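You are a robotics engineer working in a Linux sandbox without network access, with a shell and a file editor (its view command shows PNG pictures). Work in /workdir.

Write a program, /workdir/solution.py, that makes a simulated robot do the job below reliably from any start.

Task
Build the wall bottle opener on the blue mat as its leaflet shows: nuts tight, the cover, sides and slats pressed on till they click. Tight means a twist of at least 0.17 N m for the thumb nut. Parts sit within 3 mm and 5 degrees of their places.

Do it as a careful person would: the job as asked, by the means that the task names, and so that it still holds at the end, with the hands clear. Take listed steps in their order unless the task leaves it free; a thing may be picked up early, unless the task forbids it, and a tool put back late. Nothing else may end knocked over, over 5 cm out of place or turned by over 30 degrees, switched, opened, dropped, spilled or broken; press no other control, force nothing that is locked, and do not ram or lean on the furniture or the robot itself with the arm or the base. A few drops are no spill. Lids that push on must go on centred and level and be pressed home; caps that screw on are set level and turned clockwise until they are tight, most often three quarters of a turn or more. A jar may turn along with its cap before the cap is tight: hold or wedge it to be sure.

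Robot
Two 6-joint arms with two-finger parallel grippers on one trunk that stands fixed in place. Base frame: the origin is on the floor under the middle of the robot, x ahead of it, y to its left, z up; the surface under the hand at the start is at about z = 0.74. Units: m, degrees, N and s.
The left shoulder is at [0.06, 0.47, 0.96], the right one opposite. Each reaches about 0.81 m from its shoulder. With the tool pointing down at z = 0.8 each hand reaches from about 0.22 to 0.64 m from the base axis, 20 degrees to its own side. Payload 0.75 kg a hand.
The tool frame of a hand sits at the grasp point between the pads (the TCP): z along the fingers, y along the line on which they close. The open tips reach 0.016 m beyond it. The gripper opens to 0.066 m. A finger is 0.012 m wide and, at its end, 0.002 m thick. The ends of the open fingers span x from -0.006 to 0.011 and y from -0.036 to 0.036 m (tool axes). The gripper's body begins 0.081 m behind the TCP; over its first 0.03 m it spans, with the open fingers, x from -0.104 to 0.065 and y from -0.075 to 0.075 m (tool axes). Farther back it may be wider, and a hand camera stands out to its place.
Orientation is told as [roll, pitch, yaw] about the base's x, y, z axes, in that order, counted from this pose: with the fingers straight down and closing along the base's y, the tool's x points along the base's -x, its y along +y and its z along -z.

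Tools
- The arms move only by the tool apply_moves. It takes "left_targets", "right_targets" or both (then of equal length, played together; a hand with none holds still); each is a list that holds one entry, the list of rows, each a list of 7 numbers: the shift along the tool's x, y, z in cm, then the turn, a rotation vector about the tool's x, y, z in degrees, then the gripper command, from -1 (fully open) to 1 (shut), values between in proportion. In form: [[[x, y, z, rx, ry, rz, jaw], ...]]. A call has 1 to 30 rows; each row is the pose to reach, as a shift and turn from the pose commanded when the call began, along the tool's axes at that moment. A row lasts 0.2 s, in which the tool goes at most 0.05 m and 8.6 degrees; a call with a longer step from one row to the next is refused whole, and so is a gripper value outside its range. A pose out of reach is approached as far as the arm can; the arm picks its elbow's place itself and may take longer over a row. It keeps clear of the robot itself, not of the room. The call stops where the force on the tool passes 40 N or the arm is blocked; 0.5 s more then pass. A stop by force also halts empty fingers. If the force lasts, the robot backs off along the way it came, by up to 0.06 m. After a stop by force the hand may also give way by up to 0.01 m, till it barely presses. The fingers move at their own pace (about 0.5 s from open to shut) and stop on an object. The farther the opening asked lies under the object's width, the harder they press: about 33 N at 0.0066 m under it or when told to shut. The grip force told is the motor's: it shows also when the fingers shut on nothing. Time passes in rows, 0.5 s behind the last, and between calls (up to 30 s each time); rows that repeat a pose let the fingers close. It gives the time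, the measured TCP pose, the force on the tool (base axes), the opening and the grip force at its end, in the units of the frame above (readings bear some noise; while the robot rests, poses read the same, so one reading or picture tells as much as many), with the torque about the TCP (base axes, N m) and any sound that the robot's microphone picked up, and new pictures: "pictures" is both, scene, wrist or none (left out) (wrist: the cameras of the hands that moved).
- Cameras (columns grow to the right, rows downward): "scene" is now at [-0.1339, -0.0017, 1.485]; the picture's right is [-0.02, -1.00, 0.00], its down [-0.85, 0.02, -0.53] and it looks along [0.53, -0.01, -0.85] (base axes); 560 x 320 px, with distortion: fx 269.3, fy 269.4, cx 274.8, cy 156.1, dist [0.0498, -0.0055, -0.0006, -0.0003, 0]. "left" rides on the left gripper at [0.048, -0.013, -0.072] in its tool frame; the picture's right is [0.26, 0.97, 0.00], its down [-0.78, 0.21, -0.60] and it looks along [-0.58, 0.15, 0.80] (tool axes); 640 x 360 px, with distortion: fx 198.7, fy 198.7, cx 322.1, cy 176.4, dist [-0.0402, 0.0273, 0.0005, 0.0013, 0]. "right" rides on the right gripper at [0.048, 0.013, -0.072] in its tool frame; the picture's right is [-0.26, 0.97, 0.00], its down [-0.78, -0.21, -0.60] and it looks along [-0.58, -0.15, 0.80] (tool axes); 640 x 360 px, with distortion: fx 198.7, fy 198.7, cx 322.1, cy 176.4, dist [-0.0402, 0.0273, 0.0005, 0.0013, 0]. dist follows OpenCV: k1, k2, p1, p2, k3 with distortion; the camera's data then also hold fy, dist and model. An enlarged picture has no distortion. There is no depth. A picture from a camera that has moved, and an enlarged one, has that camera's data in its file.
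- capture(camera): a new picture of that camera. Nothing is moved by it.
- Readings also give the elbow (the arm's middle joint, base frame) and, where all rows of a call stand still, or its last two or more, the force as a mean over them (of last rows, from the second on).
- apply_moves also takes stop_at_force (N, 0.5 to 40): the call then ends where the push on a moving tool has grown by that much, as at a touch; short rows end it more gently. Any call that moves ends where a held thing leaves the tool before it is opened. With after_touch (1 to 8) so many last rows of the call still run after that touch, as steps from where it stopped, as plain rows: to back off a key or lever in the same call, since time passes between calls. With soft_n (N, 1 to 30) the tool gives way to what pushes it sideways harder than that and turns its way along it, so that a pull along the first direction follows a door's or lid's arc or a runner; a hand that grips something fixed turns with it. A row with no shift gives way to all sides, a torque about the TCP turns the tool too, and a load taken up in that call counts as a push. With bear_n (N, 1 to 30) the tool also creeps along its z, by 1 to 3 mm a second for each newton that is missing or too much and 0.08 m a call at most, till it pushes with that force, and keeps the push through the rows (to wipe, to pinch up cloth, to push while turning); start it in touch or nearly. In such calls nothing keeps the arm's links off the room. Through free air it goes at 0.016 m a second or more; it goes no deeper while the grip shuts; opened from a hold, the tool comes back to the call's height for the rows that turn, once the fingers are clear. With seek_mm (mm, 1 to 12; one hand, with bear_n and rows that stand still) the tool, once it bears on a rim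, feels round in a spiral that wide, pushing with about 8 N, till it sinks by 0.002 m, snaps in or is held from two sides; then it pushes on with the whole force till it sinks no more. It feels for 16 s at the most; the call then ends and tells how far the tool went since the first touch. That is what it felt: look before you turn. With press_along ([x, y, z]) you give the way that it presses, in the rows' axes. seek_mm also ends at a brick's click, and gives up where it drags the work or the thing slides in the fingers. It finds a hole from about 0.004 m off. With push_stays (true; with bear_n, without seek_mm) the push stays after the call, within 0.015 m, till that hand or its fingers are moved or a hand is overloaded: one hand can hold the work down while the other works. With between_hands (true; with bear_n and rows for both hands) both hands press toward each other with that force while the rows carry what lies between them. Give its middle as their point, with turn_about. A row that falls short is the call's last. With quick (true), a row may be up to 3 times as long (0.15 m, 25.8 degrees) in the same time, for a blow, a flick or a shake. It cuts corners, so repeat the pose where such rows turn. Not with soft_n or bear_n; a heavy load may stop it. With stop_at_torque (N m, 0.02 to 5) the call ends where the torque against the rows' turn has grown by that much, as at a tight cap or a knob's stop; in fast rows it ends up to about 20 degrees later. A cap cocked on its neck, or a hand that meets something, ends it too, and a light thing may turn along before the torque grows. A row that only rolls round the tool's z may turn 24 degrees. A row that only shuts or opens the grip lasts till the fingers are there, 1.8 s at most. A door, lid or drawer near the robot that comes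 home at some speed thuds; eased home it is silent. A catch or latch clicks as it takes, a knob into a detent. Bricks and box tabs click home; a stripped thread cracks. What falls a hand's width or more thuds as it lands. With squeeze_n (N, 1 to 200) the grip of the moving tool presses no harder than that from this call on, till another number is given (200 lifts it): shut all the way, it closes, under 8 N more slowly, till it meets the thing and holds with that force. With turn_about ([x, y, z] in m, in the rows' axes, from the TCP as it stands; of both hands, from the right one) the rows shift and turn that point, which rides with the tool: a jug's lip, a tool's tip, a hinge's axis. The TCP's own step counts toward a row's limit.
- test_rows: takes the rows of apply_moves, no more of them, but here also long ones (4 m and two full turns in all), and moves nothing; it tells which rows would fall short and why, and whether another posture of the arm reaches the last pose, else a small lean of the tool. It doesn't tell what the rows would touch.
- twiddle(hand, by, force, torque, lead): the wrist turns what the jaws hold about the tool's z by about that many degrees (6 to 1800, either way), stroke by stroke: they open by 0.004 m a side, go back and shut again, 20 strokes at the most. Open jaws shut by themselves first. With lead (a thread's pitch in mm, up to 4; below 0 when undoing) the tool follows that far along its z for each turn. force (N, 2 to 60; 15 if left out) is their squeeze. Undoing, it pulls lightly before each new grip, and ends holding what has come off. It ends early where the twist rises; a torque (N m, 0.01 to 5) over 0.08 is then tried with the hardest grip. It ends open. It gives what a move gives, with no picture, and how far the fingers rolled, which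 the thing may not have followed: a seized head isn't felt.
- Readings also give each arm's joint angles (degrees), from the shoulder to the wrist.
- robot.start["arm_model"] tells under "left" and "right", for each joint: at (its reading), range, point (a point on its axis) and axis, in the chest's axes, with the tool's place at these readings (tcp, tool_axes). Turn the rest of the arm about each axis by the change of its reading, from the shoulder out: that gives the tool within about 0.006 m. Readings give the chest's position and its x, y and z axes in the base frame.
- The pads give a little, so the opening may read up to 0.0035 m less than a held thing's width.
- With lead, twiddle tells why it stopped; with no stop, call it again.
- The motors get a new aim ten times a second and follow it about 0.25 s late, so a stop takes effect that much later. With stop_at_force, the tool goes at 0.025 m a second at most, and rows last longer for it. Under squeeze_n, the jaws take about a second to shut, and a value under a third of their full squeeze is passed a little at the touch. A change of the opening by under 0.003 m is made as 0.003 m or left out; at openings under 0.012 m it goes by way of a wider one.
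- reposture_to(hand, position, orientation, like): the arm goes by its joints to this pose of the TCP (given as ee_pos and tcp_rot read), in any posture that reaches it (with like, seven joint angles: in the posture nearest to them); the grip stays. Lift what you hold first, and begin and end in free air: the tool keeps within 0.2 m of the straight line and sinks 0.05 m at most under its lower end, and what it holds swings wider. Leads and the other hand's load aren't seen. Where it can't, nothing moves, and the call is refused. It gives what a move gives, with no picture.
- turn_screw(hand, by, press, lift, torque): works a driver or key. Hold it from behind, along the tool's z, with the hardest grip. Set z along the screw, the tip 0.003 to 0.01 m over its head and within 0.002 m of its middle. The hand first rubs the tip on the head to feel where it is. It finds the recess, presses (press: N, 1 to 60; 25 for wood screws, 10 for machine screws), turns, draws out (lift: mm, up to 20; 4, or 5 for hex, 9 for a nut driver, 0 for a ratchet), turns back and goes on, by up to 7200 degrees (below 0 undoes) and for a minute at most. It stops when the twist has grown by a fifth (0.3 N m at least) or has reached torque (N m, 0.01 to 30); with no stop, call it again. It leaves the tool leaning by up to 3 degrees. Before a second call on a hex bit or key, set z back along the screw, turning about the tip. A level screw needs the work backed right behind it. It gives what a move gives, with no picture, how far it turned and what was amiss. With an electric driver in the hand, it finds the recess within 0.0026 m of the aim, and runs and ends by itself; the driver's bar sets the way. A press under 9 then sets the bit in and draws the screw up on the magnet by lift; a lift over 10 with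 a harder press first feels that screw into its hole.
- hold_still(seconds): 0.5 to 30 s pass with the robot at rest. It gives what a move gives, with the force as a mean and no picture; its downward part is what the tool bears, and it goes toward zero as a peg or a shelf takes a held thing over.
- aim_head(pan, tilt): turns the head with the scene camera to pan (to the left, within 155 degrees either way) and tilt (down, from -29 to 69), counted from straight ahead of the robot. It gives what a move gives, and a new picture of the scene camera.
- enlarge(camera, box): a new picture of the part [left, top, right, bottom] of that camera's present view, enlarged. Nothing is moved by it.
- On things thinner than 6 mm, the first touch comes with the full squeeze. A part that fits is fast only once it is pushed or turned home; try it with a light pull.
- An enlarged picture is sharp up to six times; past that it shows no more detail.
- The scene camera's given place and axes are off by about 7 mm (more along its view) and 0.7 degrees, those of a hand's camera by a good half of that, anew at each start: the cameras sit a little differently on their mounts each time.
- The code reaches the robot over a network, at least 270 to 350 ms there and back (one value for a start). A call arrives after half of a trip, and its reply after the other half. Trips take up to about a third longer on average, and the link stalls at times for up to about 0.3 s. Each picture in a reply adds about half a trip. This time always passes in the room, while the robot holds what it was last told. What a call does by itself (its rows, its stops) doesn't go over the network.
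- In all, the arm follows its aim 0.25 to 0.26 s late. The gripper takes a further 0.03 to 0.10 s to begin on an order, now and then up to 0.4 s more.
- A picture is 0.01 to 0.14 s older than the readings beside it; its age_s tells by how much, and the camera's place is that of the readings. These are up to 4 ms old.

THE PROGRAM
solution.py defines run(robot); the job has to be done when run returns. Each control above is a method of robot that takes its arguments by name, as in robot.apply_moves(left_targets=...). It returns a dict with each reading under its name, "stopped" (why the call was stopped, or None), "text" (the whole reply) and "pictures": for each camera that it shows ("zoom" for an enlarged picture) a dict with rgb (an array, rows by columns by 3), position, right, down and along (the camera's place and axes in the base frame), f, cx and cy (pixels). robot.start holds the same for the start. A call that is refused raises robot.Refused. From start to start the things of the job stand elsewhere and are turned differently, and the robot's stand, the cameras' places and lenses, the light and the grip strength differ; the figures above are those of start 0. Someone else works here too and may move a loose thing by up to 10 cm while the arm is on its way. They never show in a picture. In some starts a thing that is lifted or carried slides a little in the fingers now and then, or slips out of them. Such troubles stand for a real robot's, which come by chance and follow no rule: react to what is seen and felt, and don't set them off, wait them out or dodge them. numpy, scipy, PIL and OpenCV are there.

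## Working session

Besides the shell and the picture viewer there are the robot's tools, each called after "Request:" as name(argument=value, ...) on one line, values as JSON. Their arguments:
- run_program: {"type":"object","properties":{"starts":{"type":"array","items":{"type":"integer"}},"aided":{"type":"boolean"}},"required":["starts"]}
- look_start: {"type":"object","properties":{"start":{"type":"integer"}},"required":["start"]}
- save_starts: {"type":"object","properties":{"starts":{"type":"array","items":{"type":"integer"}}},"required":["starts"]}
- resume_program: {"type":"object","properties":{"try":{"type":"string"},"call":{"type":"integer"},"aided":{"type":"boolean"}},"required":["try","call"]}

Start 0 reads:
clock: 0.0
left_ee_pos: [0.3711, 0.1922, 0.9957]
left_tcp_rot: [0.8, 0.9, -0.1]
left_wrist_force: [0.7, -0.9, -0.4]
left_moment: [0.03, -0.04, 0.03]
left_finger_gap: 0.0661
left_finger_force: 0.1
left_joint angles: [41.8, 12.8, 0.0, 85.6, 0.1, 82.8, 41.6]
left_elbow: [0.1531, 0.3869, 1.239]
right_ee_pos: [0.2732, -0.0954, 1.0641]
right_tcp_rot: [-1.1, 0.6, 0.3]
right_wrist_force: [-0.4, -0.3, -0.4]
right_moment: [0.07, -0.01, -0.02]
right_finger_gap: 0.0661
right_finger_force: 0.0
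right_joint angles: [60.3, 15.3, 0.0, 68.9, 0.0, 97.1, 60.0]
right_elbow: [0.1278, -0.3509, 1.2339]
chest position: [-0.0001, 0.0, 0.9599]
chest axes: [[1.0, 0.0004, 0.0], [-0.0004, 1.0, 0.0], [0.0, 0.0, 1.0]]
head pan, tilt: [-1.3, 58.0]
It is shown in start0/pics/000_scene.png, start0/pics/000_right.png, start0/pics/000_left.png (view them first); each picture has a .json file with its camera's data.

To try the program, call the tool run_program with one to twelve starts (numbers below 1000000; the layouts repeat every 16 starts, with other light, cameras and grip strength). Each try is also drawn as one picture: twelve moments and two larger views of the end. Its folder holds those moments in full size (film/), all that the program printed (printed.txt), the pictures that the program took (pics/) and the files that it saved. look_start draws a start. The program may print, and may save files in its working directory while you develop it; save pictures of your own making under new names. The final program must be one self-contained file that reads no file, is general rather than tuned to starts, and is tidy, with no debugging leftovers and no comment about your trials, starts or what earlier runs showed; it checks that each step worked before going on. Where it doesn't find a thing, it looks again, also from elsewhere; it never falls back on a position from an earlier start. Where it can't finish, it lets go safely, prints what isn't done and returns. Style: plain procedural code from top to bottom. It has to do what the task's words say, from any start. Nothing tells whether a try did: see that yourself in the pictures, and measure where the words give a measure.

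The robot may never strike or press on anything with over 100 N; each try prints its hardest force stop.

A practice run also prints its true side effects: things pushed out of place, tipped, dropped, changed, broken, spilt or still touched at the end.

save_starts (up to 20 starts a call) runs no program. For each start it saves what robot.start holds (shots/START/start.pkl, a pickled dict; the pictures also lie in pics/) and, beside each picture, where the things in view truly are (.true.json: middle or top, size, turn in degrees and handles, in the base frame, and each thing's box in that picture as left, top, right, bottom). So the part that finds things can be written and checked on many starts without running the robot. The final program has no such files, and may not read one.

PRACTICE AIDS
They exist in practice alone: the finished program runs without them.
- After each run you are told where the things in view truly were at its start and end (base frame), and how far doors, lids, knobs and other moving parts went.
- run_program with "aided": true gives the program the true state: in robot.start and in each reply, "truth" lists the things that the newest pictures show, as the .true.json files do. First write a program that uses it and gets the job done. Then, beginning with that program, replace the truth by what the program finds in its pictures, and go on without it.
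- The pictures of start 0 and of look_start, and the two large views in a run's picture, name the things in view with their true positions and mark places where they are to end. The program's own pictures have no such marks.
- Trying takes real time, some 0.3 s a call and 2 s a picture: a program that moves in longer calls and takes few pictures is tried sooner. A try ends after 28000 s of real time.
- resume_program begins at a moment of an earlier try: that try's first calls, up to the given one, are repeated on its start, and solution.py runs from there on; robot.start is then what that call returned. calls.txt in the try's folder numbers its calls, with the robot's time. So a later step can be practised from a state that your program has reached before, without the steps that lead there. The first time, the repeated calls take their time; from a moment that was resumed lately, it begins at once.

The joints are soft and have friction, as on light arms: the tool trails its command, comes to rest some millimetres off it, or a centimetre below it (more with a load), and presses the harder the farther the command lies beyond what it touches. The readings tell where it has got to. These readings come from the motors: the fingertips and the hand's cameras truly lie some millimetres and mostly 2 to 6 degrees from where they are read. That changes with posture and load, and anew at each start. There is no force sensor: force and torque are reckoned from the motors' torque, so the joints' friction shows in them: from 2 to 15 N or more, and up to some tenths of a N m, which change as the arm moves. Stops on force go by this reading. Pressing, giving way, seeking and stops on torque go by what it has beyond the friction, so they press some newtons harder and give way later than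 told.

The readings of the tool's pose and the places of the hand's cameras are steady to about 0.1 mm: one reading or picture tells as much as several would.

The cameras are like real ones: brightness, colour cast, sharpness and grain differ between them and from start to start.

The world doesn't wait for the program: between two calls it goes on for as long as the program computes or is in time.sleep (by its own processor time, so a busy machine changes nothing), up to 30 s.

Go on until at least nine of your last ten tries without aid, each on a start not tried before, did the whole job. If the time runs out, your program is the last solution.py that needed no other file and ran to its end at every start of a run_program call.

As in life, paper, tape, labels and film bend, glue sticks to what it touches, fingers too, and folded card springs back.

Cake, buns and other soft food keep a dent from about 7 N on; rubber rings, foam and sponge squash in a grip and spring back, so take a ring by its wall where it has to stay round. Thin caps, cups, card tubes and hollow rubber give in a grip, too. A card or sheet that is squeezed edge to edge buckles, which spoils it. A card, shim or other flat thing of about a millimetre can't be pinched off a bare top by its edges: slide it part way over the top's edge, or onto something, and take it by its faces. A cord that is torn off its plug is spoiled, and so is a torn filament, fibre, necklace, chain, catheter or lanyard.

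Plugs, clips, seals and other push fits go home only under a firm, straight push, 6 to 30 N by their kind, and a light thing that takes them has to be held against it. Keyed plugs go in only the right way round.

```bash
cd /workdir && ls -laR . | head -50 && cat start0/pics/*.json
```

```text
.:
total 16
drwxr-xr-x  4 agent agent 4096 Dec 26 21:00 .
drwxr-xr-x 22 root  root  4096 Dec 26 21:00 ..
drwxr-xr-x  2 agent agent 4096 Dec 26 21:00 pics
drwxr-xr-x  3 agent agent 4096 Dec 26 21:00 start0

./pics:
total 8
drwxr-xr-x 2 agent agent 4096 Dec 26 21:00 .
drwxr-xr-x 4 agent agent 4096 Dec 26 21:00 ..

./start0:
total 12
drwxr-xr-x 3 agent agent 4096 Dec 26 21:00 .
drwxr-xr-x 4 agent agent 4096 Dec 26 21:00 ..
drwxr-xr-x 2 agent agent 4096 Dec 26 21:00 pics

./start0/pics:
total 952
drwxr-xr-x 2 agent agent   4096 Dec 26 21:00 .
drwxr-xr-x 3 agent agent   4096 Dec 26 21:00 ..
-rw-r--r-- 1 agent agent    272 Jan  1  1970 000_left.json
-rw-r--r-- 1 agent agent 356858 Jan  1  1970 000_left.png
-rw-r--r-- 1 agent agent    276 Jan  1  1970 000_right.json
-rw-r--r-- 1 agent agent 347098 Jan  1  1970 000_right.png
-rw-r--r-- 1 agent agent    280 Jan  1  1970 000_scene.json
-rw-r--r-- 1 agent agent 243514 Jan  1  1970 000_scene.png
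{"position": [0.324, 0.179, 1.0691], "right": [-0.2547, 0.9669, 0.0174], "down": [0.785, 0.1961, 0.5875], "along": [0.5647, 0.1633, -0.809], "f": 198.7, "cx": 322.1, "cy": 176.4, "fy": 198.7, "dist": [-0.0402, 0.0273, 0.0005, 0.0013, 0], "model": "radial", "age_s": 0.079}{"position": [0.2255, -0.0814, 1.1359], "right": [0.25, 0.968, -0.0205], "down": [0.7829, -0.1896, 0.5924], "along": [0.5696, -0.1642, -0.8054], "f": 198.7, "cx": 322.1, "cy": 176.4, "fy": 198.7, "dist": [-0.0402, 0.0273, 0.0005, 0.0013, 0], "model": "radial", "age_s": 0.097}{"position": [-0.1339, -0.0017, 1.485], "right": [-0.0223, -0.9998, 0.0], "down": [-0.8481, 0.0189, -0.5295], "along": [0.5294, -0.0118, -0.8483], "f": 269.3, "cx": 274.8, "cy": 156.1, "fy": 269.4, "dist": [0.0498, -0.0055, -0.0006, -0.0003, 0], "model": "radial", "age_s": 0.104}
```

View /workdir/start0/pics/000_scene.png

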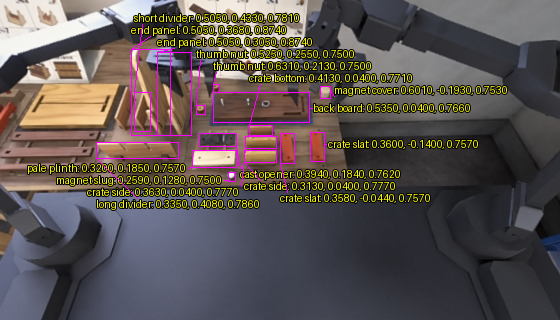

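View /workdir/start0/pics/000_right.png

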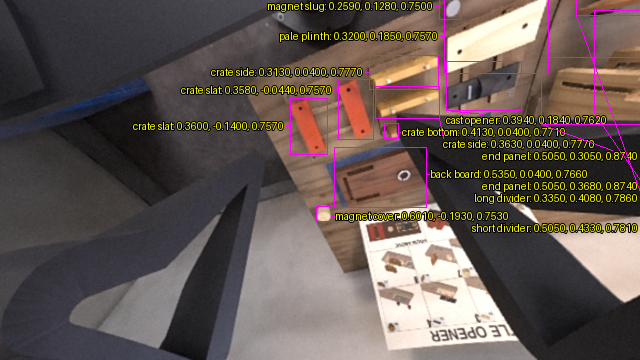

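View /workdir/start0/pics/000_left.png

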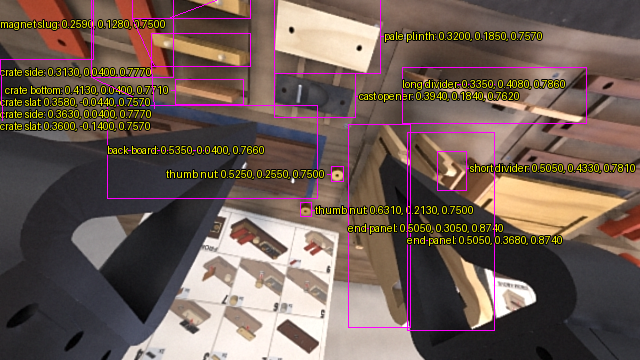

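Request:
save_starts(starts=[0,1,2,3,4,5,6,7,8,9,10,11,12,13,14,15])

```text
shots/0: start.pkl, pics/000_scene.true.json, pics/000_right.true.json, pics/000_left.true.json
shots/1: start.pkl, pics/000_scene.true.json, pics/000_right.true.json, pics/000_left.true.json
shots/2: start.pkl, pics/000_scene.true.json, pics/000_right.true.json, pics/000_left.true.json
shots/3: start.pkl, pics/000_scene.true.json, pics/000_right.true.json, pics/000_left.true.json
shots/4: start.pkl, pics/000_scene.true.json, pics/000_right.true.json, pics/000_left.true.json
shots/5: start.pkl, pics/000_scene.true.json, pics/000_right.true.json, pics/000_left.true.json
shots/6: start.pkl, pics/000_scene.true.json, pics/000_right.true.json, pics/000_left.true.json
shots/7: start.pkl, pics/000_scene.true.json, pics/000_right.true.json, pics/000_left.true.json
shots/8: start.pkl, pics/000_scene.true.json, pics/000_right.true.json, pics/000_left.true.json
shots/9: start.pkl, pics/000_scene.true.json, pics/000_right.true.json, pics/000_left.true.json
shots/10: start.pkl, pics/000_scene.true.json, pics/000_right.true.json, pics/000_left.true.json
shots/11: start.pkl, pics/000_scene.true.json, pics/000_right.true.json, pics/000_left.true.json
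shots/12: start.pkl, pics/000_scene.true.json, pics/000_right.true.json, pics/000_left.true.json
shots/13: start.pkl, pics/000_scene.true.json, pics/000_right.true.json, pics/000_left.true.json
shots/14: start.pkl, pics/000_scene.true.json, pics/000_right.true.json, pics/000_left.true.json
shots/15: start.pkl, pics/000_scene.true.json, pics/000_right.true.json, pics/000_left.true.json
```

Request:
look_start(start=1)

```text
clock: 0.0
left_ee_pos: [0.3609, 0.3302, 1.0044]
left_tcp_rot: [0.5, 1.1, -0.1]
left_wrist_force: [-0.2, 0.1, 0.1]
left_moment: [-0.05, -0.02, 0.0]
left_finger_gap: 0.0661
left_finger_force: 0.1
left_joint angles: [25.0, -3.3, 0.0, 104.7, 0.0, 79.9, 24.8]
left_elbow: [0.0979, 0.4519, 1.2629]
right_ee_pos: [0.3499, -0.0081, 0.9517]
right_tcp_rot: [-1.1, 0.8, 0.5]
right_wrist_force: [0.7, 0.4, 0.1]
right_moment: [-0.04, 0.01, 0.02]
right_finger_gap: 0.0661
right_finger_force: 0.1
right_joint angles: [57.8, 43.8, 0.0, 43.2, 0.1, 94.4, 57.3]
right_elbow: [0.1939, -0.258, 1.136]
chest position: [-0.0, 0.0, 0.9598]
chest axes: [[1.0, 0.0004, 0.0], [-0.0004, 1.0, 0.0], [0.0, 0.0, 1.0]]
head pan, tilt: [6.2, 60.4]
pictures: runs/002_start1/pics/000_scene.png, runs/002_start1/pics/000_right.png, runs/002_start1/pics/000_left.png
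```

```bash
cd /workdir && ls shots/0 shots/0/pics && cat shots/0/pics/000_scene.true.json && python3 -c "
import pickle
d=pickle.load(open('shots/0/start.pkl','rb'))
for k,v in d.items():
    if k=='pictures':
        for c,p in v.items(): print(c,{a:(b.shape if a=='rgb' else b) for a,b in p.items()})
    else: print(k,repr(v))
"; nproc; free -g; python3 -V; pip list 2>/dev/null
```

```text
shots/0:
pics
start.pkl

shots/0/pics:
000_left.json
000_left.png
000_left.true.json
000_right.json
000_right.png
000_right.true.json
000_scene.json
000_scene.png
000_scene.true.json
{"time_s": 0.0, "things": [{"name": "back board", "centre": [0.535, 0.04, 0.766], "size": [0.33, 0.112, 0.049], "yaw": -90.0, "tilt": 0, "foot_top_z": [0.742, 0.791], "box": [213, 92, 309, 122]}, {"name": "pale plinth", "centre": [0.32, 0.185, 0.757], "size": [0.128, 0.052, 0.01], "yaw": -90.0, "tilt": 0, "foot_top_z": [0.752, 0.762], "box": [192, 150, 236, 167]}, {"name": "cast opener", "centre": [0.394, 0.184, 0.762], "size": [0.116, 0.042, 0.02], "yaw": -89.0, "tilt": 0, "foot_top_z": [0.752, 0.772], "box": [199, 133, 236, 146]}, {"name": "crate bottom", "centre": [0.413, 0.04, 0.771], "size": [0.072, 0.008, 0.049], "yaw": -90.0, "tilt": 0, "foot_top_z": [0.747, 0.796], "box": [249, 125, 272, 135]}, {"name": "magnet slug", "centre": [0.259, 0.128, 0.75], "size": [0.02, 0.02, 0.02], "yaw": -24.0, "tilt": 0, "foot_top_z": [0.74, 0.76], "box": [228, 172, 235, 181]}, {"name": "thumb nut", "centre": [0.631, 0.213, 0.75], "size": [0.024, 0.024, 0.021], "yaw": -102.0, "tilt": 0, "foot_top_z": [0.74, 0.761], "box": [213, 84, 219, 92]}, {"name": "crate side", "centre": [0.313, 0.04, 0.777], "size": [0.096, 0.012, 0.061], "yaw": -90.0, "tilt": 0, "foot_top_z": [0.747, 0.808], "box": [244, 150, 276, 162]}, {"name":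 "crate slat", "centre": [0.358, -0.044, 0.757], "size": [0.034, 0.108, 0.01], "yaw": -86.0, "tilt": 0, "foot_top_z": [0.752, 0.762], "box": [280, 133, 294, 163]}, {"name": "thumb nut", "centre": [0.525, 0.255, 0.75], "size": [0.024, 0.024, 0.021], "yaw": -102.0, "tilt": 0, "foot_top_z": [0.74, 0.761], "box": [196, 105, 205, 114]}, {"name": "crate side", "centre": [0.363, 0.04, 0.777], "size": [0.096, 0.012, 0.061], "yaw": -90.0, "tilt": 0, "foot_top_z": [0.747, 0.808], "box": [245, 136, 276, 148]}, {"name": "crate slat", "centre": [0.36, -0.14, 0.757], "size": [0.034, 0.108, 0.01], "yaw": -90.0, "tilt": 0, "foot_top_z": [0.752, 0.762], "box": [310, 132, 324, 161]}, {"name": "magnet cover", "centre": [0.601, -0.193, 0.753], "size": [0.036, 0.036, 0.026], "yaw": 38.0, "tilt": 0, "foot_top_z": [0.74, 0.766], "box": [320, 86, 330, 98]}, {"name": "end panel", "centre": [0.505, 0.305, 0.874], "size": [0.19, 0.012, 0.256], "yaw": 0.0, "tilt": 0, "foot_top_z": [0.746, 1.002], "box": [157, 52, 191, 135]}, {"name": "end panel", "centre": [0.505, 0.368, 0.874], "size": [0.19, 0.012, 0.256], "yaw": 0.0, "tilt": 0, "foot_top_z": [0.746, 1.002], "box": [131, 49, 170, 135]}, {"name": "long divider", "centre": [0.335, 0.408, 0.786], "size": [0.21, 0.006, 0.076], "yaw": -90.0, "tilt": 0, "foot_top_z": [0.748, 0.824], "box": [96, 142, 178, 158]}, {"name": "short divider", "centre": [0.505, 0.433, 0.781], "size": [0.135, 0.006, 0.07], "yaw": 0.0, "tilt": 0, "foot_top_z": [0.746, 0.816], "box": [134, 92, 150, 131]}]}stopped None
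text 'clock: 0.0\nleft_ee_pos: [0.3711, 0.1922, 0.9957]\nleft_tcp_rot: [0.8, 0.9, -0.1]\nleft_wrist_force: [0.7, -0.9, -0.4]\nleft_moment: [0.03, -0.04, 0.03]\nleft_finger_gap: 0.0661\nleft_finger_force: 0.1\nleft_joint angles: [41.8, 12.8, 0.0, 85.6, 0.1, 82.8, 41.6]\nleft_elbow: [0.1531, 0.3869, 1.239]\nright_ee_pos: [0.2732, -0.0954, 1.0641]\nright_tcp_rot: [-1.1, 0.6, 0.3]\nright_wrist_force: [-0.4, -0.3, -0.4]\nright_moment: [0.07, -0.01, -0.02]\nright_finger_gap: 0.0661\nright_finger_force: 0.0\nright_joint angles: [60.3, 15.3, 0.0, 68.9, 0.0, 97.1, 60.0]\nright_elbow: [0.1278, -0.3509, 1.2339]\nchest position: [-0.0001, 0.0, 0.9599]\nchest axes: [[1.0, 0.0004, 0.0], [-0.0004, 1.0, 0.0], [0.0, 0.0, 1.0]]\nhead pan, tilt: [-1.3, 58.0]'
clock 0.0
left_ee_pos [0.3711, 0.1922, 0.9957]
left_tcp_rot [0.8, 0.9, -0.1]
left_wrist_force [0.7, -0.9, -0.4]
left_moment [0.03, -0.04, 0.03]
left_finger_gap 0.0661
left_finger_force 0.1
left_joint angles [41.8, 12.8, 0.0, 85.6, 0.1, 82.8, 41.6]
left_elbow [0.1531, 0.3869, 1.239]
right_ee_pos [0.2732, -0.0954, 1.0641]
right_tcp_rot [-1.1, 0.6, 0.3]
right_wrist_force [-0.4, -0.3, -0.4]
right_moment [0.07, -0.01, -0.02]
right_finger_gap 0.0661
right_finger_force 0.0
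right_joint angles [60.3, 15.3, 0.0, 68.9, 0.0, 97.1, 60.0]
right_elbow [0.1278, -0.3509, 1.2339]
chest position [-0.0001, 0.0, 0.9599]
chest axes [[1.0, 0.0004, 0.0], [-0.0004, 1.0, 0.0], [0.0, 0.0, 1.0]]
head pan, tilt [-1.3, 58.0]
scene {'position': array([-0.1339, -0.0017,  1.485 ]), 'right': array([-0.0223, -0.9998,  0.    ]), 'down': array([-0.8481,  0.0189, -0.5295]), 'along': array([ 0.5294, -0.0118, -0.8483]), 'f': 269.3, 'cx': 274.8, 'cy': 156.1, 'fy': 269.4, 'dist': array([ 0.0498, -0.0055, -0.0006, -0.0003,  0.    ]), 'model': 'radial', 'age_s': 0.104, 'rgb': (320, 560, 3)}
right {'position': array([ 0.2255, -0.0814,  1.1359]), 'right': array([ 0.25  ,  0.968 , -0.0205]), 'down': array([ 0.7829, -0.1896,  0.5924]), 'along': array([ 0.5696, -0.1642, -0.8054]), 'f': 198.7, 'cx': 322.1, 'cy': 176.4, 'fy': 198.7, 'dist': array([-0.0402,  0.0273,  0.0005,  0.0013,  0.    ]), 'model': 'radial', 'age_s': 0.097, 'rgb': (360, 640, 3)}
left {'position': array([0.324 , 0.179 , 1.0691]), 'right': array([-0.2547,  0.9669,  0.0174]), 'down': array([0.785 , 0.1961, 0.5875]), 'along': array([ 0.5647,  0.1633, -0.809 ]), 'f': 198.7, 'cx': 322.1, 'cy': 176.4, 'fy': 198.7, 'dist': array([-0.0402,  0.0273,  0.0005,  0.0013,  0.    ]), 'model': 'radial', 'age_s': 0.079, 'rgb': (360, 640, 3)}
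arm_model {'left': {'at': [41.76, 12.84, 0.0, 85.56, 0.06, 82.83, 41.6], 'range': [[-175.0, 175.0], [-104.0, 70.0], [0.0, 0.0], [2.0, 178.0], [-175.0, 175.0], [-105.0, 126.0], [-175.0, 175.0]], 'point': [[0.06, 0.47, -0.048], [0.06, 0.47, 0.0], [0.06, 0.47, 0.0], [0.153, 0.3869, 0.2793], [0.3006, 0.2551, 0.25], [0.3744, 0.1892, 0.2354], [0.3727, 0.1907, 0.1307]], 'axis': [[0.0, 0.0, -1.0], [0.6661, 0.7459, 0.0], [0.0, 0.0, 0.0], [0.6661, 0.7459, 0.0], [-0.7379, 0.6589, 0.1461], [0.6659, 0.746, -0.001], [0.0167, -0.0136, 0.9998]], 'slides': [False, False, False, False, False, False, False], 'tcp': [0.3712, 0.192, 0.0357], 'tool_axes': [[-0.9999, 0.0018, 0.0159], [0.002, 0.9999, 0.0135], [-0.0159, 0.0136, -0.9998]]}, 'right': {'at': [60.34, 15.35, 0.0, 68.85, 0.03, 97.06, 59.98], 'range': [[-175.0, 175.0], [-104.0, 70.0], [0.0, 0.0], [2.0, 178.0], [-175.0, 175.0], [-105.0, 126.0], [-175.0, 175.0]], 'point': [[0.06, -0.47, -0.0481], [0.06, -0.47, 0.0], [0.06, -0.47, 0.0], [0.1277, -0.3511, 0.2735], [0.2262, -0.1782, 0.2937], [0.2754, -0.0917, 0.3038], [0.2742, -0.0937, 0.1991]], 'axis': [[0.0, 0.0, 1.0], [-0.869, 0.4948, 0.0], [0.0, 0.0, 0.0], [-0.869, 0.4948, 0.0], [0.4923, 0.8646, 0.101], [-0.869, 0.4947, 0.0005], [-0.0114, -0.019, -0.9998]], 'slides': [False, False, False, False, False, False, False], 'tcp': [0.2732, -0.0955, 0.1041], 'tool_axes': [[-0.9999, -0.0055, 0.0107], [-0.0057, 0.9998, -0.0189], [-0.0106, -0.019, -0.9998]]}}
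2
               total        used        free      shared  buff/cache   available
Mem:               3           0           3           0           0           3
Swap:              0           0           0
Python 3.13.15
```

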